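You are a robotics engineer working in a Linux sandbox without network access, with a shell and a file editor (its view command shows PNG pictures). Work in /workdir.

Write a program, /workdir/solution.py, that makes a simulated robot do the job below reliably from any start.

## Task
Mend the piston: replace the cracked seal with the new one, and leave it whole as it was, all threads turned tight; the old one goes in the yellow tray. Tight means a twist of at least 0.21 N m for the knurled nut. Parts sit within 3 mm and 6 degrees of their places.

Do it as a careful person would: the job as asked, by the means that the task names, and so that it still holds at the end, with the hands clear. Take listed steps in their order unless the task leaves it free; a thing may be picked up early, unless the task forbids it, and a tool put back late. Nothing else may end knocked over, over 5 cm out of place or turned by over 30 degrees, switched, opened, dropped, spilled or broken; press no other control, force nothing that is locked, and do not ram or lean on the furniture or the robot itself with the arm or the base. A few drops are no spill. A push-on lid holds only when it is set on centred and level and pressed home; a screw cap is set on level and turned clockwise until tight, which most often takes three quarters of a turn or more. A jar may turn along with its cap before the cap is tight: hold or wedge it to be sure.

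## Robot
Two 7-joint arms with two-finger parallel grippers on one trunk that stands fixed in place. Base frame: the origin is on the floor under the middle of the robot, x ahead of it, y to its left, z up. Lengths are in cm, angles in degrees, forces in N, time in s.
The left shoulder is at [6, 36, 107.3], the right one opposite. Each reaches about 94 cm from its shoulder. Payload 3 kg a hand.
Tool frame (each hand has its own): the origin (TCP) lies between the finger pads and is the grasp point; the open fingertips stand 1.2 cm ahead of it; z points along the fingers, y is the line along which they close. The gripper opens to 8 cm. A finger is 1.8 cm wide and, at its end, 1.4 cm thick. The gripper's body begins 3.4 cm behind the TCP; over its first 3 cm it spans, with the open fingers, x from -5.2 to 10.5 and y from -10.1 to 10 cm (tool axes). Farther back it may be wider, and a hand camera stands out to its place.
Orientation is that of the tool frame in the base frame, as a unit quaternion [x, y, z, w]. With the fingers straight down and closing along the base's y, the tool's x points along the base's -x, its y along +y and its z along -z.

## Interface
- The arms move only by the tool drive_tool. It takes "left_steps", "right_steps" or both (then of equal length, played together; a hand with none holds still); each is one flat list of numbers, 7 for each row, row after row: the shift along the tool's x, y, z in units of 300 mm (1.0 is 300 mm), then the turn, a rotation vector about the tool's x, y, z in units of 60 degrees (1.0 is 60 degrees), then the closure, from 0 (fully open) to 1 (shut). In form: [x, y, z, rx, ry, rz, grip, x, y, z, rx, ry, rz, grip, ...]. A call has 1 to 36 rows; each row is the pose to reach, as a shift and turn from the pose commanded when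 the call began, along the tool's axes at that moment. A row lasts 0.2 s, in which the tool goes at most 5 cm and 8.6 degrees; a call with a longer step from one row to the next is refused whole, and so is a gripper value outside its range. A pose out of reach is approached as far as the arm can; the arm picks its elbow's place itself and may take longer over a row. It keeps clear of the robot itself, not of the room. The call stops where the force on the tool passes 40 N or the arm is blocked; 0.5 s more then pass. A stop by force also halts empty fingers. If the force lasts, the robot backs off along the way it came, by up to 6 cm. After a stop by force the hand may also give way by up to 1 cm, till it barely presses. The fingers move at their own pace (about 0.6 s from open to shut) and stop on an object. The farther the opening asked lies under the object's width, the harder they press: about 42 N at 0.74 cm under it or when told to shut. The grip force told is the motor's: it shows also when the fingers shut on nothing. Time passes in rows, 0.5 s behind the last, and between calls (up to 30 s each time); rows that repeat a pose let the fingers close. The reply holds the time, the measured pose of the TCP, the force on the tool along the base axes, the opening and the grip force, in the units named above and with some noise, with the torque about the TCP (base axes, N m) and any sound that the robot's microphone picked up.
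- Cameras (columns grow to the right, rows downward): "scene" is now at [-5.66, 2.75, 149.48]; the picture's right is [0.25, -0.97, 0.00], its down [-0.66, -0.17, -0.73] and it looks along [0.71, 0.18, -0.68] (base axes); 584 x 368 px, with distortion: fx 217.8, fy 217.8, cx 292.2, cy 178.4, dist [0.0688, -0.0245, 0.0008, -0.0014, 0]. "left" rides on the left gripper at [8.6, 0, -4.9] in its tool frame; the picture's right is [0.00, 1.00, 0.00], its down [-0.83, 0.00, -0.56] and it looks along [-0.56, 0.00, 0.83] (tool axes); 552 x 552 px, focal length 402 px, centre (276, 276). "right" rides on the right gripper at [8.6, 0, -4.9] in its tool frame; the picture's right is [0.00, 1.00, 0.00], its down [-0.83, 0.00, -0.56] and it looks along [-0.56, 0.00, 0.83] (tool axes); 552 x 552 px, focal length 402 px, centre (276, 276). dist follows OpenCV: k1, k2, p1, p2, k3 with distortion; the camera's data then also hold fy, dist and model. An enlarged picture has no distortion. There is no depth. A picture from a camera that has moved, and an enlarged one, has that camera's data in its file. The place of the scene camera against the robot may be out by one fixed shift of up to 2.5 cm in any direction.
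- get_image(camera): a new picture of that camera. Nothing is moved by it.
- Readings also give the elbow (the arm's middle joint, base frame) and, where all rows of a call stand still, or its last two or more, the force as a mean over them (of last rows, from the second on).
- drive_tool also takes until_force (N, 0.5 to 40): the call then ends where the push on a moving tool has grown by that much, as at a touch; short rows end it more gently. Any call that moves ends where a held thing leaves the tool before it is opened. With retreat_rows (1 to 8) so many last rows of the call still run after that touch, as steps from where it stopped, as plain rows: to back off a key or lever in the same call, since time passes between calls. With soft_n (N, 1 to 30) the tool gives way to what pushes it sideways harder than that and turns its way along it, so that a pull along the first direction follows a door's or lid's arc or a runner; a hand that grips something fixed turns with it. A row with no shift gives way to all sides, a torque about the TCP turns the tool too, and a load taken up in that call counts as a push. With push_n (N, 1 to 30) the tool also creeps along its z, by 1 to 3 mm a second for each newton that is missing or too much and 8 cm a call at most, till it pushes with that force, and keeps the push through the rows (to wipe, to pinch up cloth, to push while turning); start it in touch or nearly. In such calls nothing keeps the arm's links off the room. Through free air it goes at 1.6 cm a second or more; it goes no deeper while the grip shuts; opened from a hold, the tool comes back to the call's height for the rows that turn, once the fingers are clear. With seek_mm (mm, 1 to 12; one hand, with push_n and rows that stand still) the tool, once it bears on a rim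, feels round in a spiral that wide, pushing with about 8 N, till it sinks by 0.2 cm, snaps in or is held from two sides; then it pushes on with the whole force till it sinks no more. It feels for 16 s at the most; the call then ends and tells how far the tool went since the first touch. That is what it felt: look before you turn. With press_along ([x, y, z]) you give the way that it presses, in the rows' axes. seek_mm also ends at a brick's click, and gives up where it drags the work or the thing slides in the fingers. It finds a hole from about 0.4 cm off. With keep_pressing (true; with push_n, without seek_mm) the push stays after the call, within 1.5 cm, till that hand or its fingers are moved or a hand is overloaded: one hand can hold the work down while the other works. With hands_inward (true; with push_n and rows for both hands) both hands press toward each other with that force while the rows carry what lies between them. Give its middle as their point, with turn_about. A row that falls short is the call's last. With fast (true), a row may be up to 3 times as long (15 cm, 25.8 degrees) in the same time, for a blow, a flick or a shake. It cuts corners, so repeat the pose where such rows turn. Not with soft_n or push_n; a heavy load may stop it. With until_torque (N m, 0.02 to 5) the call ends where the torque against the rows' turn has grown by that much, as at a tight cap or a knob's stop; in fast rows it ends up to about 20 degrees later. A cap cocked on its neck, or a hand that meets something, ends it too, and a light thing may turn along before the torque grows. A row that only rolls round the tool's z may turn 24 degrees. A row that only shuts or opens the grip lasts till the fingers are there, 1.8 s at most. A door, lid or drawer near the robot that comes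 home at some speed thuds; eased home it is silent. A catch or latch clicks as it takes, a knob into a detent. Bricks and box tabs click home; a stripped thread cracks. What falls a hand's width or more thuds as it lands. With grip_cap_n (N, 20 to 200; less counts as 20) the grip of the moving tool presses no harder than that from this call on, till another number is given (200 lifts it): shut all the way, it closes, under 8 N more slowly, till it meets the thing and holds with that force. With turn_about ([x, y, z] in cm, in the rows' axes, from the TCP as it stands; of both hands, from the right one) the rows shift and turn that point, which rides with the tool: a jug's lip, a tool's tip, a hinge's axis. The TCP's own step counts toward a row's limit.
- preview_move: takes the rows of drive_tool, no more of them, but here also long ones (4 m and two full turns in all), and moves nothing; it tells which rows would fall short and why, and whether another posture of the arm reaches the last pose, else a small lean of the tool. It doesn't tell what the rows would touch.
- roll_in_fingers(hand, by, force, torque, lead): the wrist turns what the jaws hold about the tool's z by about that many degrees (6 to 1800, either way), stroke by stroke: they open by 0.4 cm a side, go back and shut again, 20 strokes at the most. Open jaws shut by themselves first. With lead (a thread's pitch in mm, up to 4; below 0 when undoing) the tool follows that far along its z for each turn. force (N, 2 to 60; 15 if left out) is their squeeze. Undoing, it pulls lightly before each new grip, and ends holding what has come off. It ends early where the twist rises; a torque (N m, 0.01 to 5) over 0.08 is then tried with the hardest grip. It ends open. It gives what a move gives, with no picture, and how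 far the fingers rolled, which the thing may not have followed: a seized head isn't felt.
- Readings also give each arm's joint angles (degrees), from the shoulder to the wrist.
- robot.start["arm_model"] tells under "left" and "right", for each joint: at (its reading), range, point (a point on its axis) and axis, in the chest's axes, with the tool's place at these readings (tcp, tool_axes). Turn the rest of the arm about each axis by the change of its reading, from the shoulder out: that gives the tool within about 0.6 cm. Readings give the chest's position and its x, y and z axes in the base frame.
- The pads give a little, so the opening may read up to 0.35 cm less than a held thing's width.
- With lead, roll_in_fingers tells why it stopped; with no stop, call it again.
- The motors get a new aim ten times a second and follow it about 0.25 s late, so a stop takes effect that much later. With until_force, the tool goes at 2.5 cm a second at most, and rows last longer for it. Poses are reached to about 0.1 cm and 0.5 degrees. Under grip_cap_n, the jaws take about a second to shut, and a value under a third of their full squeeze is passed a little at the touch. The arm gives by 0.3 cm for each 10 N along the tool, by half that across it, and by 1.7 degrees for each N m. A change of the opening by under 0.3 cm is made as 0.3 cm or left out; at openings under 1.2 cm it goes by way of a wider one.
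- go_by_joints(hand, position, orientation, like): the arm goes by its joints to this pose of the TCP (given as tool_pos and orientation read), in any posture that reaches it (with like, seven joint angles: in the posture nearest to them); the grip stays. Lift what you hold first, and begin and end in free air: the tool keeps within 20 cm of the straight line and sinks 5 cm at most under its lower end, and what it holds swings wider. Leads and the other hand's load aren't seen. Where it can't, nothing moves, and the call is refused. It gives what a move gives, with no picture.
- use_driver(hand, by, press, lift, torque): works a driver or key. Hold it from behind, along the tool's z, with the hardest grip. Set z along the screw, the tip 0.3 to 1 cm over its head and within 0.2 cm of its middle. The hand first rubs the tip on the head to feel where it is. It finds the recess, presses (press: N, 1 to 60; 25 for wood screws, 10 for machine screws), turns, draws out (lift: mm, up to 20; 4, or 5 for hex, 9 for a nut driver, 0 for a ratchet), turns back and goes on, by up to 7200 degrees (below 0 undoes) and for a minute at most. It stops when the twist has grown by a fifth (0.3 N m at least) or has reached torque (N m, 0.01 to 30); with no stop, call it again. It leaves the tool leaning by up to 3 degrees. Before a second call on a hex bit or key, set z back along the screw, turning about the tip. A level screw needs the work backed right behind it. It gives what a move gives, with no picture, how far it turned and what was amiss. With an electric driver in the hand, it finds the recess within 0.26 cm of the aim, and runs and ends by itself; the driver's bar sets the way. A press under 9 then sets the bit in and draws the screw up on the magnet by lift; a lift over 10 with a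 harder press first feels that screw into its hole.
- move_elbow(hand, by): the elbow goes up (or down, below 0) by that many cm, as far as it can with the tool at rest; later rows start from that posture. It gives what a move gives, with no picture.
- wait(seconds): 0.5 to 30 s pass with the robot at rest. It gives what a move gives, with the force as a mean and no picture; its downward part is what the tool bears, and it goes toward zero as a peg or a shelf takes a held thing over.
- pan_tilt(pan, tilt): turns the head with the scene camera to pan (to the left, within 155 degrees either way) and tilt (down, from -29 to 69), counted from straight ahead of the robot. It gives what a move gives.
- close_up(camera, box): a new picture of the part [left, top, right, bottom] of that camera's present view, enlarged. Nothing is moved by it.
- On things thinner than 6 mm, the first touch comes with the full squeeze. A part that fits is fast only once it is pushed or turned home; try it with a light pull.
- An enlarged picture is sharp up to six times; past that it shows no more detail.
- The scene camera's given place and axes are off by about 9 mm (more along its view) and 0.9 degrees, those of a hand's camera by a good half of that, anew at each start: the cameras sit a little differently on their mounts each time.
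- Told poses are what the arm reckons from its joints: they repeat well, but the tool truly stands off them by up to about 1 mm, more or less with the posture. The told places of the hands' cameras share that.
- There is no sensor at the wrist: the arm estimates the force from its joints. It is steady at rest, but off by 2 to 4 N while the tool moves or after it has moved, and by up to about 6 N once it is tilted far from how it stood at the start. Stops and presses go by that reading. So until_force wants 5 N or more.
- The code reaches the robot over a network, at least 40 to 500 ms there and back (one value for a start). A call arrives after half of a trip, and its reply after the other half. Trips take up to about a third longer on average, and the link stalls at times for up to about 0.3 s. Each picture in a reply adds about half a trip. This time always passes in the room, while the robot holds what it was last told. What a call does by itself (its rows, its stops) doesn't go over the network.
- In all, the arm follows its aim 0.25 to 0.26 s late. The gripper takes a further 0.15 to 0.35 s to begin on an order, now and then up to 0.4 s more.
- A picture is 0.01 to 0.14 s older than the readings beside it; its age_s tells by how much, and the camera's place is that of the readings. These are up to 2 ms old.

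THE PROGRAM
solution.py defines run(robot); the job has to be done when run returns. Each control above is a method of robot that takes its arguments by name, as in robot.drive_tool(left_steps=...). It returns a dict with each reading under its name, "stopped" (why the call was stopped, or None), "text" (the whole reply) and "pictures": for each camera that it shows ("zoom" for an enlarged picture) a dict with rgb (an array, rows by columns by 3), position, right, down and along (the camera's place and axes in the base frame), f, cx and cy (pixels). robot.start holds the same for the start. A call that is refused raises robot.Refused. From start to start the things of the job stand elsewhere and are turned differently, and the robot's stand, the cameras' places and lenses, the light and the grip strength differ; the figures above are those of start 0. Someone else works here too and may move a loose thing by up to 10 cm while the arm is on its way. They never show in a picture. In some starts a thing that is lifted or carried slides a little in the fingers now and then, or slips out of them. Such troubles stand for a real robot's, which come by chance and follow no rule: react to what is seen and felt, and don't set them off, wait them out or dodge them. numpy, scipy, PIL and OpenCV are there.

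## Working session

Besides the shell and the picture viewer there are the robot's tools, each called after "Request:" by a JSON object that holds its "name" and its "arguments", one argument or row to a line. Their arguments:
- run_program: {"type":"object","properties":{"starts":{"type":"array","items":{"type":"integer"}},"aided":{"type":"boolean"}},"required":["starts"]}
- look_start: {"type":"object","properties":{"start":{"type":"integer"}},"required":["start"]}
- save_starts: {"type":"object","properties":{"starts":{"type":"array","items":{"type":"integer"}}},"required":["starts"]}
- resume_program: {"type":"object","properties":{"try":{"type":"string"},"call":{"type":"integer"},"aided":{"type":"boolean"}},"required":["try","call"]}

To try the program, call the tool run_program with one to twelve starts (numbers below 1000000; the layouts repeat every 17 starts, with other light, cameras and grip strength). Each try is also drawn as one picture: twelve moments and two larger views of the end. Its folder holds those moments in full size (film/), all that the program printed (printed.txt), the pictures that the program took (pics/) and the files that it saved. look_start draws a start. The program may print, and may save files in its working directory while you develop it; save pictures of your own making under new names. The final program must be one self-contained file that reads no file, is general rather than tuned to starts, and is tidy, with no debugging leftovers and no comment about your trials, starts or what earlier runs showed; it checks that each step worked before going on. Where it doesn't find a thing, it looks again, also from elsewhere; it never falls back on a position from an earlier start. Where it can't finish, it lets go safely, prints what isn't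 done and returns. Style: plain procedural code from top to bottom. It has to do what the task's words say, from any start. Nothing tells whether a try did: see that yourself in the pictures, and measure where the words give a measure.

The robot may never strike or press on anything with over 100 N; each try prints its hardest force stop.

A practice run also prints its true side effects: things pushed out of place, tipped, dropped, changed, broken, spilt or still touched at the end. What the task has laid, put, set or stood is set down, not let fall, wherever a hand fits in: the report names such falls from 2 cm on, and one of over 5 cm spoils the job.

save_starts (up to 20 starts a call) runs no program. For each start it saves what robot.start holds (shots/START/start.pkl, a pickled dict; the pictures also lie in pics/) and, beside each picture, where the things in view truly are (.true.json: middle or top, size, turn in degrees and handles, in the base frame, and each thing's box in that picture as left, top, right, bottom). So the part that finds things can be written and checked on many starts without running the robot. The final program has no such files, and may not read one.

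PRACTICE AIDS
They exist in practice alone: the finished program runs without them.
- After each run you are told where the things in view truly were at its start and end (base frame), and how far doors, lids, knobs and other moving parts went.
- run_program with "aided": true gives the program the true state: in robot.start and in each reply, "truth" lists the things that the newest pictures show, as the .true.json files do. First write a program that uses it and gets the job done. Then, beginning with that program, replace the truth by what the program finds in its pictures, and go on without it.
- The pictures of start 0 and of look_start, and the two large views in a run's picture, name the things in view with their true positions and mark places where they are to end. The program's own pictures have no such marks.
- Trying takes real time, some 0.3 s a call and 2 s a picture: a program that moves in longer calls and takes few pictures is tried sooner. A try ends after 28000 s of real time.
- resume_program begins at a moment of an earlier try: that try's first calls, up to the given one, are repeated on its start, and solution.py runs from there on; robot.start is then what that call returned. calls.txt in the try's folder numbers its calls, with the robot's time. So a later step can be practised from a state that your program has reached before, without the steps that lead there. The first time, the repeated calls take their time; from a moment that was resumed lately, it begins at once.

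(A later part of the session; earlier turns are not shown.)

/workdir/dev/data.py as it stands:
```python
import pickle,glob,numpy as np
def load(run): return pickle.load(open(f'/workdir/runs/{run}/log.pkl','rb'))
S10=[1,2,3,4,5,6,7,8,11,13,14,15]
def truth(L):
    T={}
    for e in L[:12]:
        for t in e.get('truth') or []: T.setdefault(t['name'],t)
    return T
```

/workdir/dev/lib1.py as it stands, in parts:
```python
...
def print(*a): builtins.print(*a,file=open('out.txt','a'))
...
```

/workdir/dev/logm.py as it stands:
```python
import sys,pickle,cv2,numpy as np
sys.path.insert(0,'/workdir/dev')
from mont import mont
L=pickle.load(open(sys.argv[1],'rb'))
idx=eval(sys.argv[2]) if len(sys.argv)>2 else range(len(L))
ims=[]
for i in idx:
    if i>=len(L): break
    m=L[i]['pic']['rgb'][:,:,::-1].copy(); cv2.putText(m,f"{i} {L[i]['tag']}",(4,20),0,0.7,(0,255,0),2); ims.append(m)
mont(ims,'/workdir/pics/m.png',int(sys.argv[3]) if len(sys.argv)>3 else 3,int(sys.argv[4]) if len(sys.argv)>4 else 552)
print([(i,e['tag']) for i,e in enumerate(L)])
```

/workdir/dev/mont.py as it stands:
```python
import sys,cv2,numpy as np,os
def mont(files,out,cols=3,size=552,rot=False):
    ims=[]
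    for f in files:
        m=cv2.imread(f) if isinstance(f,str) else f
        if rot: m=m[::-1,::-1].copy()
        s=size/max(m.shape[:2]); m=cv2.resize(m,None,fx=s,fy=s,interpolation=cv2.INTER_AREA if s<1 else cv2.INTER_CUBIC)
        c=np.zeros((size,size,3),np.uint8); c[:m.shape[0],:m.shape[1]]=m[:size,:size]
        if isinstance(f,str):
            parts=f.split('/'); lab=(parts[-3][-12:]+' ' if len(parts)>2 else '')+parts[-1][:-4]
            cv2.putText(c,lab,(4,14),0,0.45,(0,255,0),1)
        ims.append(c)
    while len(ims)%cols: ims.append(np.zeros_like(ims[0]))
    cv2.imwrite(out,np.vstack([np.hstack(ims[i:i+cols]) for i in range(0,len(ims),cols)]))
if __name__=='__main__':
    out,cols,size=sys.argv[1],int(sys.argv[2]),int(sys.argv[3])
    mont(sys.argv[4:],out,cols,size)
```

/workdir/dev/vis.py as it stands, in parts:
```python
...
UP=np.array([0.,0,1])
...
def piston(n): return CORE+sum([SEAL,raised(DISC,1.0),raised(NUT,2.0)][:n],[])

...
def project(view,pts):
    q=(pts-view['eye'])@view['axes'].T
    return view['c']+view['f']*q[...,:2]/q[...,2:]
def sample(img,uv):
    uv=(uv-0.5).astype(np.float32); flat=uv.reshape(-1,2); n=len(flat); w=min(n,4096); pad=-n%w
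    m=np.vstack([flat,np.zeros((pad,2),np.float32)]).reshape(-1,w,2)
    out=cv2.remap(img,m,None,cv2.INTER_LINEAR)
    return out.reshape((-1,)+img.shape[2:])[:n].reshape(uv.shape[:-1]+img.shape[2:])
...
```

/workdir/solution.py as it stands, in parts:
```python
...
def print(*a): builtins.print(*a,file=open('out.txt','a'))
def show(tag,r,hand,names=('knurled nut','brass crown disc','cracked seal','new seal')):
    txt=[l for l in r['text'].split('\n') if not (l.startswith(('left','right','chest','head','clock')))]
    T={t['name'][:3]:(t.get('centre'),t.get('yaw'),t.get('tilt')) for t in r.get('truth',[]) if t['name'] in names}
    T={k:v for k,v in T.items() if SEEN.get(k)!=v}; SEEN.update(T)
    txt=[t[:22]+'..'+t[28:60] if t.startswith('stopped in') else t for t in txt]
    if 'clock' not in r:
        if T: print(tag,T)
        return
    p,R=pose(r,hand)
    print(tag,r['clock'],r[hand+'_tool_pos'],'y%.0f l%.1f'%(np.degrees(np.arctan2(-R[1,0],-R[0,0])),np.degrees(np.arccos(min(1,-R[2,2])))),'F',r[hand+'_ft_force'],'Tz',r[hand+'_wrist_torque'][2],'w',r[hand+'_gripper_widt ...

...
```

```bash
cd /workdir; python dev/logm.py runs/008_start0/log.pkl "range(0,30)" 4 420; grep -v "^   j" runs/008_start0/out.txt 2>/dev/null | cut -c1-250 | tail -30; tail -30 runs/008_start0/printed.txt | cut -c1-220
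```

```text
[(0, 'old held'), (1, 'tray'), (2, 'new held'), (3, 'new held'), (4, 'z84.1'), (5, 'z83.8'), (6, 'z83.5'), (7, 'z83.2'), (8, 'z83.0'), (9, 'open'), (10, 'up')]
at 129.1 [68.21, 30.77, 82.52] y45 l0.0 F [2.1, 1.4, 1.9] Tz -0.04 w 5.96 0.1  {'new': ([64.6, 20.1, 74.5], -66.0, 0), 'bra': ([59.1, 38.4, 74.5], -105.0, 0), 'knu': ([56.2, 30.0, 74.8], 50.0, 0), 'cra': ([68.2, 30.8, 82
grip 131.1 [68.21, 30.77, 82.5] y45 l0.0 F [2.3, 1.7, 2.1] Tz 0.01 w 4.3 41.8  
lift 132.8 [68.25, 30.77, 83.78] y45 l0.0 F [1.1, 1.5, 0.4] Tz -0.04 w 4.3 41.4  {'cra': ([68.2, 30.8, 83.4], -45.0, 0)}
lift 134.1 [68.25, 30.64, 87.27] y45 l0.1 F [1.6, 1.4, 1.7] Tz -0.06 w 3.55 0.7 ['stopped in row 4 (left..: the held thing left the tool; '] {'cra': ([68.2, 30.7, 86.3], -45.0, 0)}
over 135.8 [76.67, 15.45, 87.54] y20 l0.3 F [1.5, 1.8, 3.1] Tz 0.04 w 3.61 3.3  {'cra': ([76.6, 15.5, 86.6], -70.0, 0)}
low 137.2 [76.8, 15.31, 76.98] y20 l0.1 F [1.6, 0.2, 2.3] Tz -0.15 w 3.61 3.1  {'cra': ([76.8, 15.3, 76.0], -70.0, 0)}
set 139.6 [76.74, 15.41, 75.74] y20 l0.1 F [1.8, 1.7, 2.3] Tz 0.03 w 3.61 3.3 ['stopped in row 9 (left..: the force on the tool changed '] {'cra': ([76.7, 15.4, 74.9], -70.0, 0)}
open 140.9 [76.74, 15.42, 75.74] y20 l0.1 F [1.7, 1.6, 2.2] Tz 0.0 w 5.22 0.0  {'cra': ([76.8, 15.3, 74.9], -70.0, 0)}
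grip 148.8 [64.59, 20.08, 75.39] y71 l0.1 F [1.0, 0.0, 1.6] Tz 0.0 w 3.46 4.3  {'new': ([64.5, 20.1, 74.5], -66.0, 0)}
lift 150.2 [64.55, 20.13, 87.97] y71 l0.1 F [0.7, -0.2, 0.9] Tz 0.11 w 3.46 4.4  {'new': ([64.5, 20.2, 87.1], -66.0, 0)}
  new held {'new': ([68.3, 30.8, 87.1], -92.0, 0)}
  new held {'new': ([68.3, 30.9, 84.1], -92.0, 0)}
down 155.6 [68.21, 30.74, 84.01] y45 l0.3 F [0.8, 0.2, 2.3] Tz 0.05 w 4.3 38.9  {'new': ([68.2, 30.8, 83.1], -92.0, 0)}
down 157.3 [68.26, 30.75, 83.8] y45 l0.2 F [1.6, 0.9, 2.7] Tz -0.03 w 4.3 39.0  {'new': ([68.3, 30.8, 82.9], -92.0, 0)}
down 159.1 [68.27, 30.75, 83.56] y45 l0.3 F [1.6, 1.2, 2.3] Tz 0.01 w 4.3 39.7  {'new': ([68.3, 30.8, 82.7], -92.0, 0)}
down 160.9 [68.24, 30.75, 83.16] y45 l0.2 F [1.5, 2.1, 1.6] Tz -0.03 w 4.3 39.3  {'new': ([68.2, 30.8, 82.3], -92.0, 0)}
down 162.6 [68.22, 30.75, 82.98] y45 l0.2 F [1.1, 2.0, 3.1] Tz -0.08 w 4.3 39.3  {'new': ([68.2, 30.8, 82.1], -92.0, 0)}
open 164.7 [68.22, 30.75, 82.98] y45 l0.2 F [1.1, 2.0, 2.1] Tz -0.07 w 6.0 0.0  
```

View /workdir/pics/m.png

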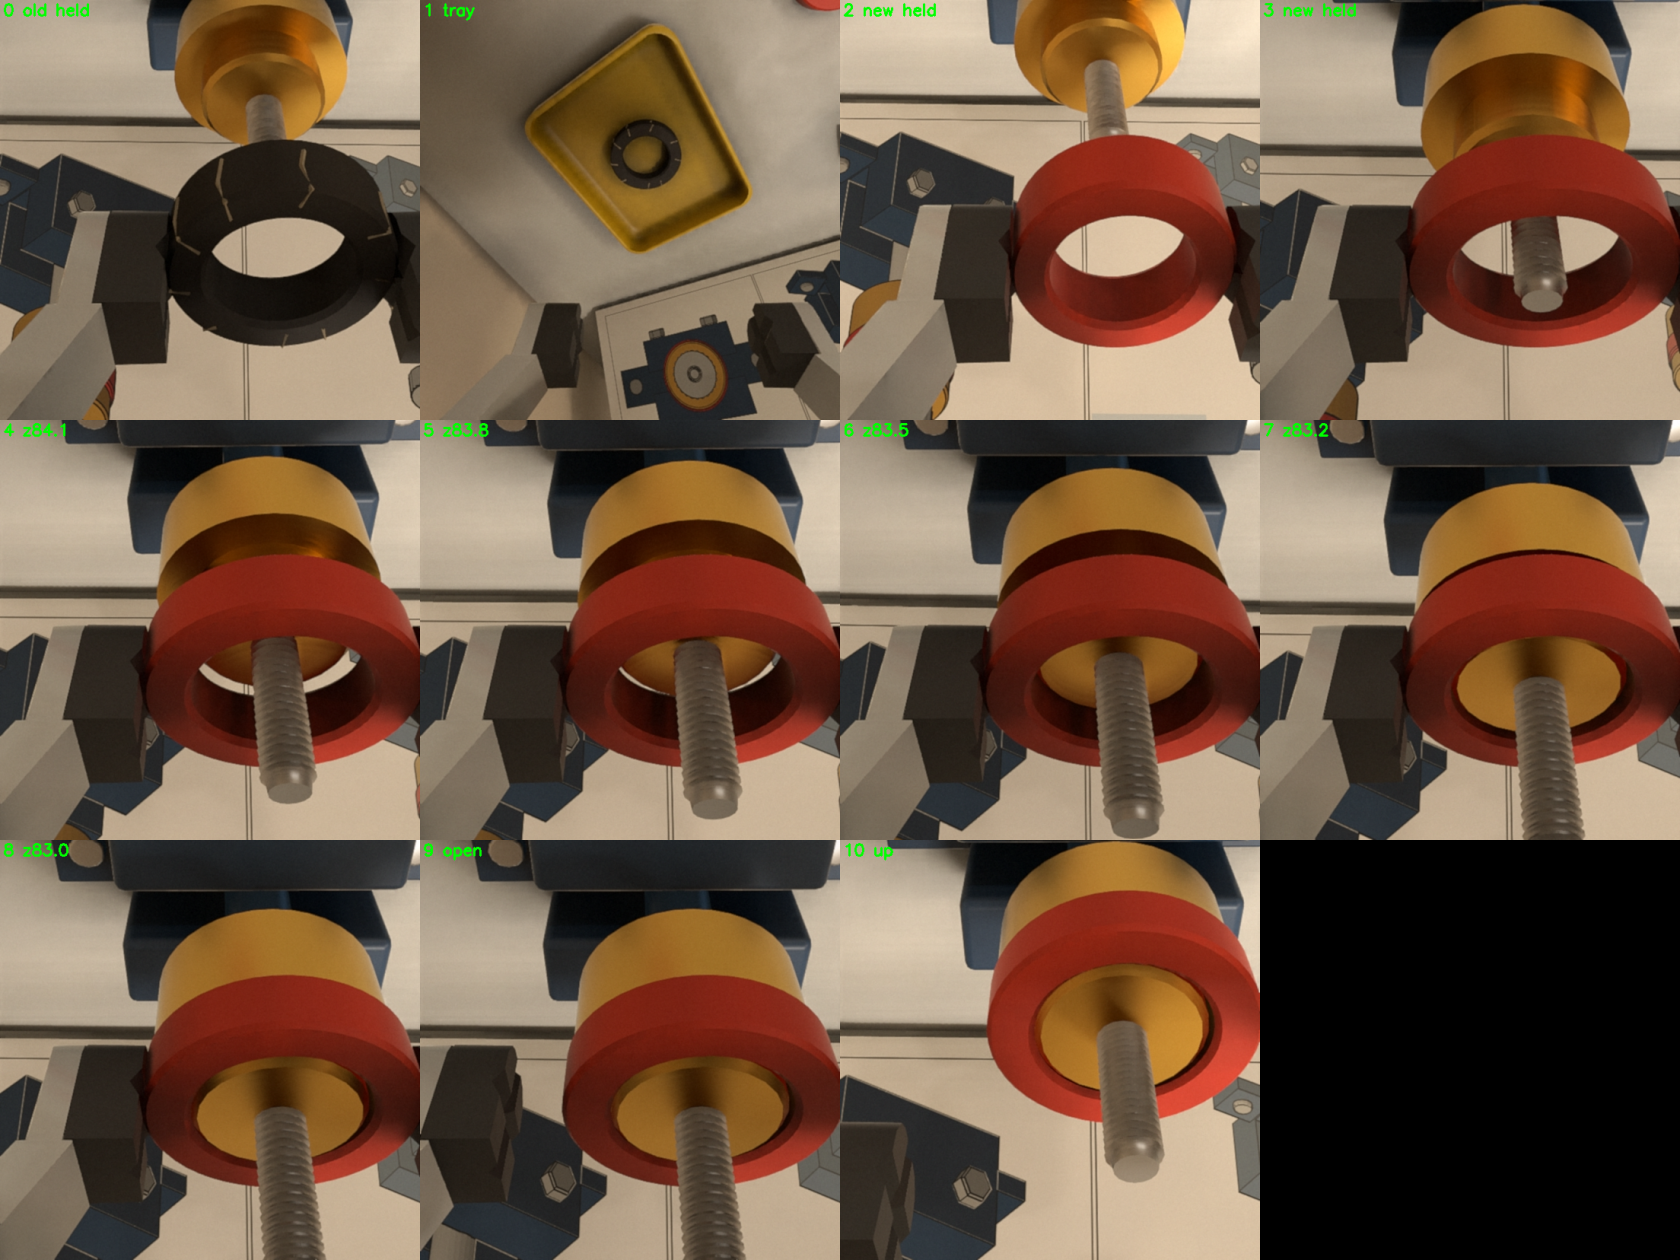

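```bash
cd /workdir; cat >> dev/vis.py <<'E'
def rays(view,uv):
    return np.concatenate([(uv-view['c'])/view['f'],np.ones(uv.shape[:-1]+(1,))],-1)@view['axes']
def stereo(ref,others,table):
    grey=lambda v:cv2.GaussianBlur(np.sqrt(v['rgb'].astype(np.float32)[...,1:].mean(2)/255),(0,0),0.8)
    mean=lambda a:cv2.blur(a,(9,9))
    a=grey(ref); ma=mean(a); va=mean(a*a)-ma*ma; h,w=a.shape
    K=lambda v:np.array([[v['f'],0,v['c'][0]-0.5],[0,v['f'],v['c'][1]-0.5],[0,0,1]])@v['axes']
    imgs=[grey(v) for v in others]
    drops=1/np.linspace(1/(ref['eye'][2]-table+2),1/(ref['eye'][2]-table-18),110)
    match=[]
    for drop in drops:
        worst=1
        for v,img in zip(others,imgs):
            H=K(v)@(np.eye(3)-np.outer(ref['eye']-v['eye'],UP)/drop)@np.linalg.inv(K(ref))
            b=cv2.warpPerspective(img,H,(w,h),flags=cv2.INTER_LINEAR|cv2.WARP_INVERSE_MAP); mb=mean(b)
            worst=np.minimum(worst,(mean(a*b)-ma*mb+1e-5)/np.maximum(0.5*(va+mean(b*b)-mb*mb)+2e-5,1e-6))
        match.append(worst)
    match=np.array(match); k=match.argmax(0); best=match.max(0)
    rival=np.where(np.abs(np.arange(len(drops))[:,None,None]-k)>4,match,-1).max(0)
    ok=(best>0.8)&(best>rival+0.1)&(va>2e-4); ok[370:]=False
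    n,lab,st,_=cv2.connectedComponentsWithStats(ok.astype(np.uint8)); ok&=st[lab,4]>=30
    v,u=np.nonzero(ok); d=rays(ref,np.c_[u,v]+0.5)
    pts=ref['eye']+d*(drops[k[v,u]]/-d[:,2])[:,None]
    cell,count=np.unique(np.round(pts/0.7),axis=0,return_counts=True)
    pts=cell[count>=6]*0.7
    return pts[pts[:,2]>table+0.8]
E
cat > dev/t6.py <<'E'
import sys,time; sys.path.insert(0,'/workdir/dev')
from data import *; from vis import *; from mont import mont
C=pickle.load(open('/tmp/cal.pkl','rb')); ims=[]
for s in [2,6,11,13]:
    c,V,T=C[s]; t0=time.time()
    P=np.vstack([stereo(V[a],[V[b],V[d]],74) for a,b,d in[(4,2,3),(2,3,4)]]); print(s,len(P),time.time()-t0)
    g=np.arange(-35,35,0.125); X,Y=np.meshgrid(g,g); W=np.stack([c[0]-Y,c[1]-X,74+0*X],-1)
    im=sample(V[2]['rgb'],project(V[2],W))[:,:,::-1].copy()//2
    for p in P[np.argsort(P[:,2])]:
        col=cv2.applyColorMap(np.uint8([[min(255,(p[2]-74)/16*255)]]),cv2.COLORMAP_JET)[0,0]
        cv2.circle(im,(int((c[1]-p[1]+35)*8),int((c[0]-p[0]+35)*8)),2,[int(x) for x in col],-1)
    ims.append(im)
mont(ims,'/workdir/pics/m.png',2,600)
import pickle
for s in range(17):
    st=pickle.load(open(f'/workdir/shots/{s}/start.pkl','rb')); print(st['chest position'],end=' ')
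print(st['arm_model']['left']); print(st.keys())
E
python dev/t6.py
```

```text
2 977 3.2138826847076416
6 902 3.2374439239501953
11 1020 2.752983808517456
13 1379 3.226081371307373
[0.01, -0.0, 107.3] [-0.01, -0.01, 107.29] [-0.01, -0.0, 107.3] [0.0, -0.0, 107.3] [0.0, 0.02, 107.3] [-0.0, 0.0, 107.29] [-0.01, 0.01, 107.31] [0.0, 0.01, 107.3] [0.0, -0.02, 107.3] [0.0, 0.01, 107.31] [-0.02, 0.01, 107.31] [-0.0, -0.0, 107.3] [-0.0, 0.0, 107.3] [-0.0, 0.01, 107.31] [0.01, -0.01, 107.29] [0.0, 0.01, 107.29] [-0.01, 0.01, 107.32] {'at': [-5.55, -27.42, 1.37, 143.67, 0.7, 63.71, -4.66], 'range': [[-164.0, 164.0], [-99.0, 99.0], [-164.0, 164.0], [6.0, 174.0], [-164.0, 164.0], [-33.0, 179.0], [-209.0, 119.0]], 'point': [[6.0, 36.0, 0.0], [6.0, 36.0, 0.0], [-8.48, 34.59, 28.05], [-1.18, 35.1, 31.85], [36.79, 38.09, 22.26], [36.79, 38.09, 22.26], [45.57, 38.81, 11.56]], 'axis': [[0.0, 0.0, -1.0], [-0.0968, 0.9953, 0.0], [0.4583, 0.0446, -0.8877], [-0.0757, 0.9971, 0.011], [-0.8939, -0.0727, 0.4424], [-0.0811, 0.9967, 0.0], [-0.0006, 0.0, 1.0]], 'slides': [False, False, False, False, False, False, False], 'tcp': [45.58, 38.81, 1.56], 'tool_axes': [[-1.0, 0.0002, -0.0006], [0.0002, 1.0, 0.0], [0.0006, 0.0, -1.0]]}
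dict_keys(['stopped', 'text', 'clock', 'left_tool_pos', 'left_orientation', 'left_ft_force', 'left_wrist_torque', 'left_gripper_width', 'left_finger_force', 'left_joint angles', 'left_elbow', 'right_tool_pos', 'right_orientation', 'right_ft_force', 'right_wrist_torque', 'right_gripper_width', 'right_finger_force', 'right_joint angles', 'right_elbow', 'chest position', 'chest axes', 'head pan, tilt', 'pictures', 'arm_model'])
```

View /workdir/pics/m.png

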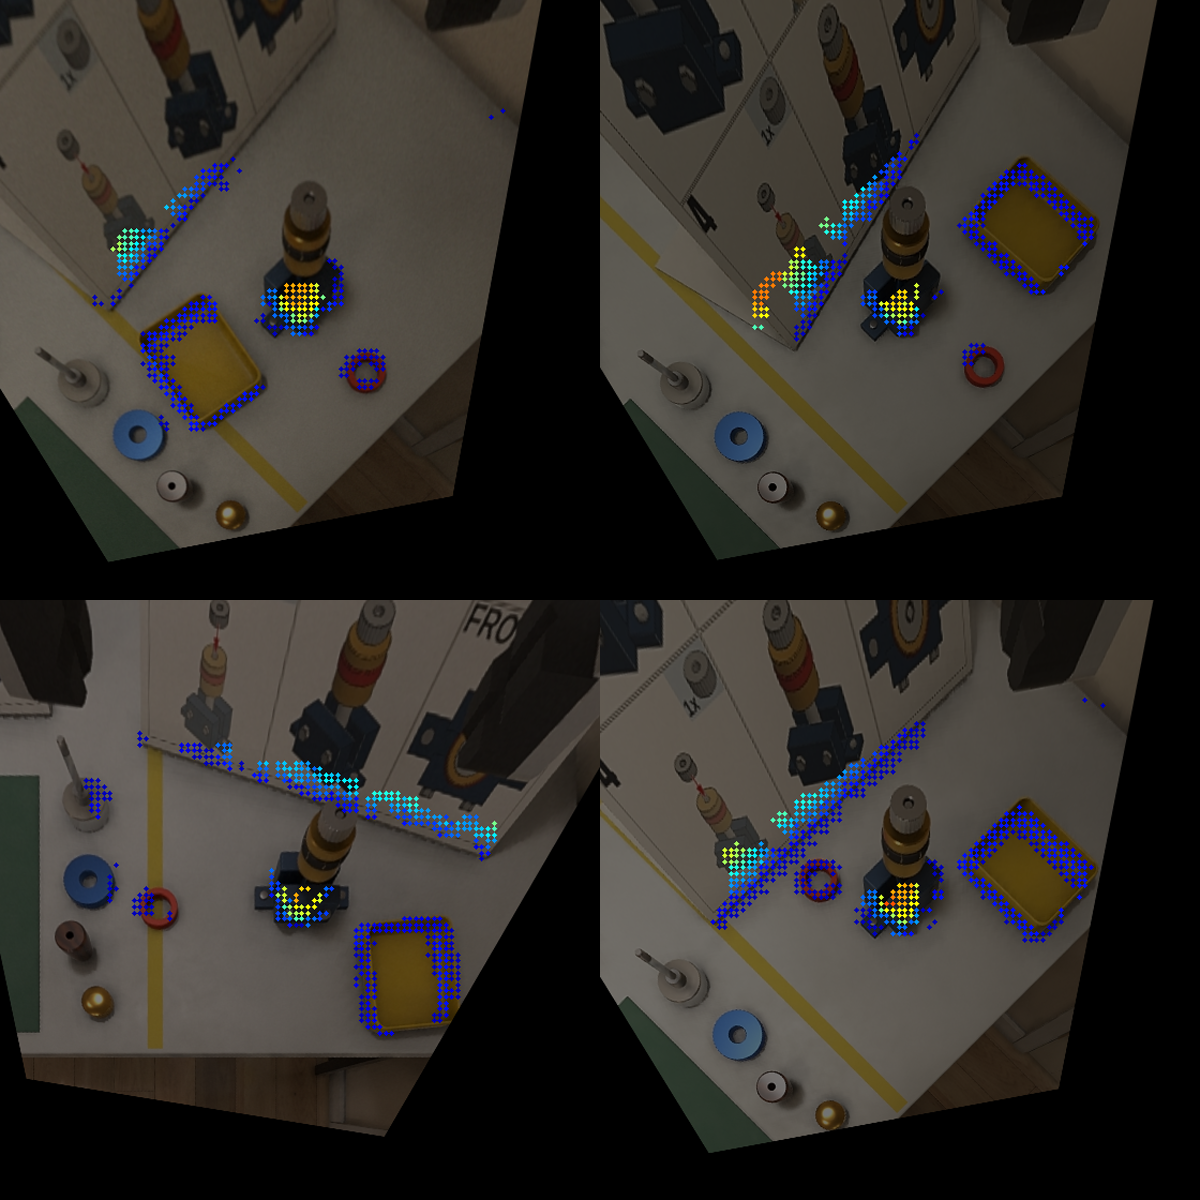

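```bash
cd /workdir; cat > dev/main.py <<'E'
"""Replace the cracked seal of the piston that stands in the vise.

One arm takes off the nut and the crown disc, lays the old seal in the yellow tray and puts the
new seal, the disc and the nut back. All parts are round, so each is modelled as a few chamfered
rings, which are matched to the edges and colours in the pictures. Lengths are in cm.
"""
from types import SimpleNamespace

import cv2
import numpy as np
from scipy.optimize import least_squares
from scipy.spatial import cKDTree
from scipy.spatial.transform import Rotation

UP = np.array([0.0, 0.0, 1.0])

# A ring is (inner radius, outer radius, bottom, top, chamfer, colour), measured from its part's
# base. The piston's base is the shoulder that the seal sits on.
CORE = [(0, 2.0, -1.6, 0, 0.1, "brass"), (0, 1.35, 0, 1.0, 0.1, "brass"),
        (0, 0.4, 1.0, 3.4, 0.11, None)]
VISE = [(0, 2.0, -6.5, -3.4, 0.1, "navy")]
SPIGOT_TOP, STUD_TOP, PISTON_TOP, PISTON_OVER_TABLE = 1.0, 3.4, 3.6, 7.6
PITCH = 0.125
TRAY_SIZE, TRAY_FLOOR, TRAY_RIM = np.array([12.0, 9.5]), 0.4, 2.2
USUAL_TABLE_HEIGHT = 74.0

# seat: height of the part's base on the piston; grasp: height of the TCP over that base;
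# squeeze and opening: the jaws' width to hold it and to pass over it.
NUT = SimpleNamespace(
    name="nut", seat=2.0, grasp=1.55, width=2.9, squeeze=2.0, opening=4.4, soft=False,
    rings=[(0.43, 0.9, 0, 0.4, 0, None), (0.43, 1.48, 0.4, 1.6, 0.08, "steel")])
DISC = SimpleNamespace(
    name="crown disc", seat=1.0, grasp=1.4, width=4.0, squeeze=3.2, opening=5.4, soft=False,
    rings=[(0.43, 2.0, 0, 1.0, 0.1, "brass")])
OLD_SEAL = SimpleNamespace(
    name="old seal", seat=0.0, grasp=1.35, width=4.3, squeeze=3.55, opening=5.6, soft=True,
    rings=[(1.4, 2.15, 0, 1.0, 0.12, "black")])
NEW_SEAL = SimpleNamespace(
    name="new seal", seat=0.0, grasp=1.35, width=4.3, squeeze=3.55, opening=5.6, soft=True,
    rings=[(1.4, 2.15, 0, 1.0, 0.12, "red")])

# Boxes (lowest corner, highest corner) in the tool frame: gripper body, camera, wrist.
HAND_BOXES = [((-5.2, -10.2, -14), (4, 10.2, -3.4)), ((0, -2.6, -14), (10.6, 2.6, -3.4)),
              ((-7, -7, -30), (7, 7, -12))]
FINGERTIP = 1.2
FINGER_ROW = 370  # the fingers and what they hold fill the hand's picture below this row
HOVER = PISTON_TOP + 3.0  # TCP height over the piston's base at which a held part clears the stud
SWING = 100  # the wrist works this many degrees to either side of the arm's own heading
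ARM_REACH = 68.5  # from the shoulder to the wrist


class Unfinished(Exception):
    """A step that could not be done."""
import builtins, pickle  #DBG
def dbg(job, *a):  #DBG
    np.set_printoptions(precision=2, suppress=True, linewidth=200)  #DBG
    builtins.print("%6.1f" % job.reply.get("clock", 0), *[round(float(x), 3) if isinstance(x, (float, np.floating)) else x for x in a], file=open("out.txt", "a"))  #DBG
def dbg_truth(job, reply):  #DBG
    for t in reply.get("truth") or []:  #DBG
        if t["name"] in ("knurled nut", "brass crown disc", "cracked seal", "new seal", "tray"):  #DBG
            job.__dict__.setdefault("T", {})[t["name"][:3]] = (t.get("centre") or t.get("top"), t.get("yaw"), t.get("tilt"))  #DBG
def dbg_news(job):  #DBG
    T, S = job.__dict__.setdefault("T", {}), job.__dict__.setdefault("S", {})  #DBG
    new = {k: v for k, v in T.items() if S.get(k) != v}; S.update(T)  #DBG
    return new or ""  #DBG
def dbg_draw(job, view, rings, base, lean, tag):  #DBG
    im = view.rgb[:, :, ::-1].copy(); pts, _ = outline(rings, (view.eye - base) @ lean)  #DBG
    for u, v in project(view, pts @ lean.T + base) - 0.5: cv2.circle(im, (int(np.clip(u, -99, 999) * 16), int(np.clip(v, -99, 999) * 16)), 14, (0, 255, 0), -1, cv2.LINE_AA, 4)  #DBG
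    job.n = getattr(job, "n", 0) + 1; cv2.putText(im, "%d %s" % (job.n, tag), (4, 22), 0, 0.7, (0, 255, 255), 2); cv2.imwrite("fit%03d.jpg" % job.n, im)  #DBG
    return job.n  #DBG


# ---------------------------------------------------------------- pictures

def unit(vector):
    return vector / np.linalg.norm(vector, axis=-1, keepdims=True)


def heading_to(vector):
    return np.degrees(np.arctan2(vector[1], vector[0]))


def along(heading):
    return np.array([np.cos(np.radians(heading)), np.sin(np.radians(heading)), 0.0])


def white_of(rgb):
    """The colour of the plainest bright surface in a picture, which is the table."""
    pixels = rgb.reshape(-1, 3)[::7].astype(np.float32) + 1
    pixels = pixels[pixels.mean(1) >= np.median(pixels.mean(1))]
    tint = 1 - pixels.min(1) / pixels.max(1)
    return np.median(pixels[tint <= np.median(tint)], axis=0)


def make_view(picture, white=None, mount=np.zeros(6)):
    """A picture with its camera; mount is the camera's shift and turn from its told pose."""
    u, _, vt = np.linalg.svd(np.array([picture["right"], picture["down"], picture["along"]]))
    axes = u @ vt
    return SimpleNamespace(
        rgb=picture["rgb"], white=white_of(picture["rgb"]) if white is None else white,
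        eye=np.array(picture["position"]) + mount[:3] @ axes,
        axes=Rotation.from_rotvec(mount[3:]).as_matrix().T @ axes,
        focal=picture["f"], centre=np.array([picture["cx"], picture["cy"]]), cache={})


def project(view, points):
    local = (points - view.eye) @ view.axes.T
    return view.centre + view.focal * local[..., :2] / np.maximum(local[..., 2:], 0.1)


def sample(image, pixels):
    """The image's values at pixel positions of any shape; zero outside it."""
    flat = (pixels - 0.5).astype(np.float32).reshape(-1, 2)
    table = np.vstack([flat, np.zeros((-len(flat) % 1024, 2), np.float32)]).reshape(-1, 1024, 2)
    values = cv2.remap(image, table, None, cv2.INTER_LINEAR).reshape((-1,) + image.shape[2:])
    return values[:len(flat)].reshape(pixels.shape[:-1] + image.shape[2:])


def colour_map(view, colour):
    """How far each pixel has the named colour, from 0 to 1."""
    if colour not in view.cache:
        balanced = (cv2.GaussianBlur(view.rgb, (0, 0), 0.7) / view.white).astype(np.float32)
        hue, sat, val = cv2.split(cv2.cvtColor(balanced, cv2.COLOR_RGB2HSV))
        hue = (hue + 60) % 360 - 60
        terms = {
            "brass": [(hue, 17, 24), (hue, 43, 40), (sat, 0.2, 0.35), (val, 0.15, 0.3)],
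            "yellow": [(hue, 39, 42), (hue, 60, 54), (sat, 0.3, 0.45), (val, 0.15, 0.3)],
            "red": [(hue, -20, -10), (hue, 20, 14), (sat, 0.2, 0.35), (val, 0.1, 0.2)],
            "navy": [(hue, 180, 200), (hue, 260, 240), (sat, 0.08, 0.2), (val, 0.7, 0.5)],
            "black": [(val, 0.5, 0.33), (sat, 0.7, 0.5)],
            "steel": [(sat, 0.5, 0.3), (val, 0.2, 0.35)],
            "table": [(sat, 0.16, 0.1), (val, 0.35, 0.5)],
        }[colour]
        view.cache[colour] = np.prod(
            [np.clip((x - no) / (yes - no), 0, 1) for x, no, yes in terms], axis=0)
    return view.cache[colour]


def smoothed(view, blur):
    return cv2.GaussianBlur(np.sqrt(view.rgb.astype(np.float32) / 255), (0, 0), blur)


def edge_map(view, blur):
    """Each pixel's edge as a vector of twice its angle, whose length levels off with contrast."""
    if blur not in view.cache:
        image = smoothed(view, blur)
        gx, gy = (cv2.Sobel(image, -1, *order, scale=blur / 8) for order in ((1, 0), (0, 1)))
        edges = np.dstack([(gx * gx - gy * gy).sum(2), 2 * (gx * gy).sum(2)])
        contrast = np.sqrt(np.linalg.norm(edges, axis=2, keepdims=True)) + 1e-6
        view.cache[blur] = edges / (contrast * (contrast + 0.02))
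    return view.cache[blur]


# ---------------------------------------------------------------- matching round parts

def piston_rings(parts):
    return CORE + [(inner, outer, bottom + part.seat, top + part.seat, chamfer, colour)
                   for part in parts for inner, outer, bottom, top, chamfer, colour in part.rings]


def circle(radius, height, count):
    angles = np.linspace(0, 2 * np.pi, count, endpoint=False)
    return np.c_[radius * np.cos(angles), radius * np.sin(angles), np.full(count, height)]


def visible(rings, points, eye):
    """Which points on the rings the rings themselves do not hide."""
    path = points[:, None] + unit(eye - points)[:, None] * np.geomspace(0.05, 6, 50)[:, None]
    radius, height = np.hypot(path[..., 0], path[..., 1]), path[..., 2]
    hidden = np.zeros(len(points), bool)
    for inner, outer, bottom, top, chamfer, _ in rings:
        across = np.minimum(outer - radius, radius - inner) if inner else outer - radius
        deep = np.minimum(height - bottom, top - height)
        hidden |= ((across > 0.012) & (deep > -0.012) & (across + deep > chamfer + 0.012)).any(1)
    return ~hidden


def outline(rings, eye):
    """Points on the edges of the rings that show from eye, and the edges' directions there."""
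    points, tangents = [], []
    for inner, outer, bottom, top, chamfer, _ in rings:
        corners = [(outer, bottom + chamfer), (outer, top - chamfer), (outer - chamfer, top)]
        if inner:
            corners += [(inner + chamfer, top), (inner, top - chamfer), (inner, bottom + chamfer)]
        for radius, height in corners:
            points.append(circle(radius, height, int(20 + 22 * radius)))
            tangents.append(np.cross(UP, points[-1]) / radius)
        heights = np.arange(bottom + chamfer + 0.1, top - chamfer, 0.2)[:, None]
        graze = np.degrees(np.arccos(min(1, outer / np.hypot(eye[0], eye[1]))))
        for side in (-graze, graze):
            points.append(outer * along(heading_to(eye) + side) + heights * UP)
            tangents.append(np.tile(UP, (len(heights), 1)))
    points, tangents = np.vstack(points), np.vstack(tangents)
    shown = visible(rings, points, eye)
    return points[shown], tangents[shown]


def faces(rings, eye):
    """For each colour of the rings, points on their faces that show from eye."""
    found = {}
    for inner, outer, bottom, top, _, colour in rings:
        points = np.vstack([circle(outer, (bottom + top) / 2, 24),
                            circle((inner + outer) / 2, top, 18)])
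        found.setdefault(colour, []).extend(points[visible(rings, points, eye)])
    return {colour: np.array(points) for colour, points in found.items() if colour and points}


def edge_normals(view, points, tangents):
    pixels = project(view, points)
    ahead = unit(project(view, points + 0.01 * tangents) - pixels)
    return pixels, np.c_[-ahead[:, 1], ahead[:, 0]]


def colour_match(view, rings, places):
    eye = view.eye - places.mean(0)
    return np.min([sample(colour_map(view, colour), project(view, places[:, None] + points)).mean(1)
                   for colour, points in faces(rings, eye).items()], axis=0)


def match(view, rings, places, step):
    """How well the picture shows the rings at each of some places that lie step apart."""
    middle = places.mean(0)
    score = colour_match(view, rings, places)
    likely = score > 0.3
    if likely.any():
        points, tangents = outline(rings, view.eye - middle)
        nx, ny = edge_normals(view, points + middle, tangents)[1].T
        blur = round(max(0.8, 0.6 * step * view.focal / np.linalg.norm(middle - view.eye)), 1)
        edges = sample(edge_map(view, blur), project(view, places[likely, None] + points))
        score[likely] *= (edges * np.c_[nx * nx - ny * ny, 2 * nx * ny]).sum(2).mean(1)
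    return score * likely


def lattice(half_sizes, steps):
    ticks = [np.arange(-round(half / step), round(half / step) + 1) * step
             for half, step in zip(half_sizes, steps)]
    return np.stack(np.meshgrid(*ticks, indexing="ij"), -1)


def search_level(views, rings, middle, span):
    """The place at the height of middle where all the views show the rings best, and its score."""
    tile = lattice((4, 4, 0), (0.25, 0.25, 1)).reshape(-1, 3)
    best, best_score = middle, 0.0
    for centre in middle + lattice((span - 4, span - 4, 0), (8, 8, 1)).reshape(-1, 3):
        pixel = project(views[0], centre)
        if (pixel < -60).any() or (pixel > np.array(views[0].rgb.shape[1::-1]) + 60).any():
            continue
        score = np.min([match(view, rings, centre + tile, 0.25) for view in views], axis=0)
        if score.max() > best_score:
            best, best_score = centre + tile[score.argmax()], score.max()
    return best, best_score


def search_around(view, rings, guess, span):
    """The place within span of the guess, in any direction, where the view shows the rings best."""
    for half, step in ((span, 0.12), (0.16, 0.04)):
        ray = unit(guess - view.eye)
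        side = unit(np.cross(ray, view.axes[1]))
        stretch = np.linalg.norm(guess - view.eye) / 2.5
        offsets = lattice((half, half, max(half, 2 * step * stretch)), (step, step, step * stretch))
        places = guess + offsets.reshape(-1, 3) @ np.array([side, np.cross(ray, side), ray])
        score = match(view, rings, places, step)
        if score.max() > 0:
            guess = places[score.argmax()]
    return guess


def nearest_edges(view, points, tangents, reach):
    """The picture's edges near the points: their pixels, normals and weights, and pixels per cm."""
    pixels, normals = edge_normals(view, points, tangents)
    scale = view.focal / np.linalg.norm(points.mean(0) - view.eye)
    blur = max(0.7, 0.012 * scale)
    across = np.arange(-np.ceil(2 * reach * scale) - 3, np.ceil(2 * reach * scale) + 4) / 2
    lengthwise = np.linspace(-0.04, 0.04, 5)[:, None] * scale
    grid = (pixels[:, None, None] + across[:, None, None] * normals[:, None, None]
            + lengthwise * (normals[:, ::-1] * [1, -1])[:, None, None])
    profile = sample(smoothed(view, blur), grid).mean(2)
    slope = np.linalg.norm(profile[:, 2:] - profile[:, :-2], axis=2)
    before, here, after, across = slope[:, :-2], slope[:, 1:-1], slope[:, 2:], across[2:-2]
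    peaks = here * (here >= before) * (here > after) * np.exp(-(across / (reach * scale)) ** 2)
    pick = np.arange(len(points)), peaks.argmax(1)
    bend = np.minimum(before[pick] - 2 * here[pick] + after[pick], -1e-9)
    offset = across[pick[1]] + 0.25 * (before[pick] - after[pick]) / bend
    usable = ((peaks[pick] > 0) & (grid.min((1, 2)) > 1).all(1)
              & (grid.max((1, 2)) < np.array(view.rgb.shape[1::-1]) - 1).all(1))
    weights = usable * here[pick] / (here[pick] + 0.02 / blur)
    return pixels + np.where(usable, offset, 0)[:, None] * normals, normals, weights, scale


def fit(view, rings, guess, span, may_lean=False):
    """Fit the rings to the picture. Gives their base, their lean and how well they agree with it."""
    pose = np.r_[search_around(view, rings, guess, span), 0, 0]

    def lean(pose):
        return Rotation.from_rotvec([pose[3], pose[4], 0]).as_matrix()

    def misses(pose):
        return ((project(view, points @ lean(pose).T + pose[:3]) - edges) * normals).sum(1) / scale

    for reach in (0.1, 0.07, 0.05, 0.04) if may_lean else (0.07, 0.04):
        turn = lean(pose)
        points, tangents = outline(rings, (view.eye - pose[:3]) @ turn)
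        edges, normals, weights, scale = nearest_edges(
            view, points @ turn.T + pose[:3], tangents @ turn.T, reach)
        pose = least_squares(
            lambda pose: np.r_[misses(pose) * weights, pose[3:] * (0.05 if may_lean else 50)],
            pose, loss="soft_l1" if reach > 0.08 else "cauchy", f_scale=0.008).x
    agreement = (weights * (np.abs(misses(pose)) < 0.03)).mean()
    return SimpleNamespace(
        base=pose[:3], lean=lean(pose), degrees=np.degrees(np.hypot(*pose[3:])),
        quality=agreement * min(1, colour_match(view, rings, pose[None, :3])[0] / 0.6))


# ---------------------------------------------------------------- tray and obstacles

def find_tray(job, view, middle):
    """The tray's floor, heading and score, from the yellow rectangle in a view."""
    ground = lattice((32, 32, 0), (0.25, 0.25, 1))[:, :, 0] + middle
    ground[..., 2] = job.table + TRAY_RIM / 2
    yellow = sample(colour_map(view, "yellow"), project(view, ground))
    patch = lattice((10, 10), (0.25, 0.25))
    best = SimpleNamespace(score=-1.0)
    for heading in range(0, 180, 6):
        axes = np.array([along(heading)[:2], along(heading + 90)[:2]])
        beyond = (np.abs(patch @ axes.T) - TRAY_SIZE / 2).max(2)
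        inside, border = beyond < 0, (beyond >= 0) & (beyond < 1.8)
        score = cv2.filter2D(yellow, -1, (inside / inside.sum() - border / border.sum()),
                             borderType=cv2.BORDER_CONSTANT)
        if score.max() > best.score:
            floor = ground.reshape(-1, 3)[score.argmax()] + (TRAY_FLOOR - TRAY_RIM / 2) * UP
            best = SimpleNamespace(floor=floor, heading=heading, score=score.max())
    return best


def over_tray(tray, points):
    """How far the points lie outside the tray's outline; below zero within it."""
    axes = np.array([along(tray.heading), along(tray.heading + 90)])
    return (np.abs((points - tray.floor) @ axes.T) - TRAY_SIZE / 2).max(-1)


def stereo_points(views, table):
    """Points on whatever stands on the table, by sweeping a level plane through the views."""
    def lens(view):
        cx, cy = view.centre - 0.5
        return np.array([[view.focal, 0, cx], [0, view.focal, cy], [0, 0, 1]]) @ view.axes

    def local_mean(image):
        return cv2.blur(image, (9, 9))

    first = views[0]
    images = [smoothed(view, 0.8)[:, :, 1:].mean(2) for view in views]
    seen = images[0][:FINGER_ROW]
    mean = local_mean(seen)
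    spread = local_mean(seen * seen) - mean * mean
    drops = 1 / np.linspace(1 / (first.eye[2] - table + 2), 1 / (first.eye[2] - table - 18), 70)
    likeness = np.ones((len(drops),) + seen.shape, np.float32)
    for layer, drop in zip(likeness, drops):
        for view, image in zip(views[1:], images[1:]):
            plane = np.eye(3) - np.outer(first.eye - view.eye, UP) / drop
            other = cv2.warpPerspective(image, lens(view) @ plane @ np.linalg.inv(lens(first)),
                                        seen.shape[::-1], flags=cv2.INTER_LINEAR | cv2.WARP_INVERSE_MAP)
            other_mean = local_mean(other)
            both = (spread + local_mean(other * other) - other_mean * other_mean) / 2
            np.minimum(layer, (local_mean(seen * other) - mean * other_mean) / (both + 1e-5), out=layer)
    index, best = likeness.argmax(0), likeness.max(0)
    far = np.abs(np.arange(len(drops))[:, None, None] - index) > 5
    sure = (best > 0.78) & (best > np.where(far, likeness, -1).max(0) + 0.1) & (spread > 1.5e-4)
    _, labels, stats, _ = cv2.connectedComponentsWithStats(sure.astype(np.uint8))
    rows, columns = np.nonzero(sure & (stats[labels, cv2.CC_STAT_AREA] >= 30))
    rays = np.c_[columns, rows, np.ones(len(rows))] @ np.linalg.inv(lens(first)).T
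    points = first.eye - rays * (drops[index[rows, columns]] / rays[:, 2])[:, None]
    cells, counts = np.unique(np.round(points / 0.7), axis=0, return_counts=True)
    points = 0.7 * cells[counts >= 6]
    return points[points[:, 2] > table + 0.9]


def level_distance(points, place):
    return np.linalg.norm((points - place)[..., :2], axis=-1)


def clearance(points, tcp, axes, opening):
    """The least gap between the points and the hand while it comes straight down to a pose."""
    fingers = ((-0.9, -opening / 2 - 1.8, -3.4), (0.9, opening / 2 + 1.8, FINGERTIP))
    points = points[level_distance(points, tcp) < 22]
    if len(points) < 3:
        return 10.0
    local = (points - tcp - np.array([0, 2, 4.5, 8, 12])[:, None, None] * UP) @ axes
    gaps = np.full(len(points), 10.0)
    for low, high in HAND_BOXES + [fingers]:
        outside = np.maximum(np.array(low) - local, local - np.array(high))
        gap = np.linalg.norm(np.maximum(outside, 0), axis=2) + np.minimum(outside.max(2), 0)
        gaps = np.minimum(gaps, gap.min(0))
    return np.partition(gaps, 2)[2]


def plan_approach(job, tcp, opening, points, tilts=(0, 9, 17, -12, -24, -36)):
    """The tool axes that reach tcp with the most room around the hand, and that room."""
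    best, best_room, best_score = None, -np.inf, -np.inf
    for tilt in tilts:
        for swing in range(-SWING, SWING + 1, 10):
            axes = tool_axes(heading_to(tcp - job.shoulder) + swing, tilt)
            wrist = tcp - 21 * axes[:, 2] - job.shoulder
            wrist -= 8.8 * unit(wrist - axes[:, 2] * (wrist @ axes[:, 2]))
            if np.linalg.norm(wrist) > ARM_REACH:
                continue
            room = clearance(points, tcp, axes, opening)
            score = min(room, 2.0) - 0.003 * abs(swing) - 0.04 * abs(tilt)
            if score > best_score:
                best, best_room, best_score = axes, room, score
    return best, best_room


# ---------------------------------------------------------------- moving and looking

def tool_axes(heading, tilt=0.0):
    """Fingers down with the camera looking toward heading; tilt points them that way, too."""
    turn = Rotation.from_euler("ZY", [heading, -tilt], degrees=True)
    return turn.as_matrix() @ np.diag([-1.0, 1.0, -1.0])


def swing_of(job, axes):
    return (heading_to(-axes[:, 0]) - job.heading + 180) % 360 - 180


def read(job, reply):
    job.reply = reply
    job.tcp = np.array(reply[job.hand + "_tool_pos"], float)
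    job.axes = Rotation.from_quat(reply[job.hand + "_orientation"]).as_matrix()
    dbg_truth(job, reply)  #DBG
    txt = [l[:200] for l in reply["text"].split("\n") if l and not l.startswith(("left_", "right_", "chest", "head", "clock", "truth"))]  #DBG
    if txt or getattr(job, "loud", 0): dbg(job, "    @", job.tcp, "F", reply[job.hand + "_ft_force"], "Tz", reply[job.hand + "_wrist_torque"][2], "w", reply[job.hand + "_gripper_width"], reply[job.hand + "_finger_force"], txt, dbg_news(job))  #DBG
    return reply["stopped"]


def drive(job, rows, **options):
    """Play rows of (shift, turn) in the tool's axes. Gives the reason if the call was stopped."""
    steps = [float(value) for shift, turn in rows
             for value in (*np.divide(shift, 30), *np.divide(turn, 60), 1 - job.opening / 8)]
    return read(job, job.robot.drive_tool(**{job.hand + "_steps": steps}, **options))


def set_jaws(job, opening):
    job.opening = opening
    drive(job, [(np.zeros(3), np.zeros(3))])


def roll(job, clockwise, step=23.5, **options):
    count = int(np.ceil(abs(clockwise) / step))
    return drive(job, [(np.zeros(3), UP * clockwise * (row + 1) / count) for row in range(count)],
                 **options)


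def move(job, tcp, axes=None, step=4.0, **options):
    """Go straight to a pose. Gives the reason if the move was stopped."""
    start, start_axes = job.tcp, job.axes
    axes = start_axes if axes is None else axes
    swing = Rotation.from_rotvec(UP * (swing_of(job, axes) - swing_of(job, start_axes)) / 2, True)
    rest = (swing.inv() * swing.inv() * Rotation.from_matrix(axes @ start_axes.T)).as_rotvec()
    angle = np.degrees(2 * swing.magnitude() + np.linalg.norm(rest))
    count = int(max(1, np.ceil(np.linalg.norm(tcp - start) / step), np.ceil(angle / 7.5)))
    shares = list(np.arange(1, count + 1) / count) + [1.0]
    for first in range(0, len(shares), 22):
        rows = []
        for share in shares[first:first + 22]:
            turn = (Rotation.from_rotvec(2 * share * swing.as_rotvec())
                    * Rotation.from_rotvec(share * rest)).as_matrix()
            rows.append(((start + share * (tcp - start) - job.tcp) @ job.axes,
                         Rotation.from_matrix(job.axes.T @ turn @ start_axes).as_rotvec(True)))
        stopped = drive(job, rows, **options)
        if stopped:
            return stopped
    return None


def travel(job, tcp, axes=None, step=4.0):
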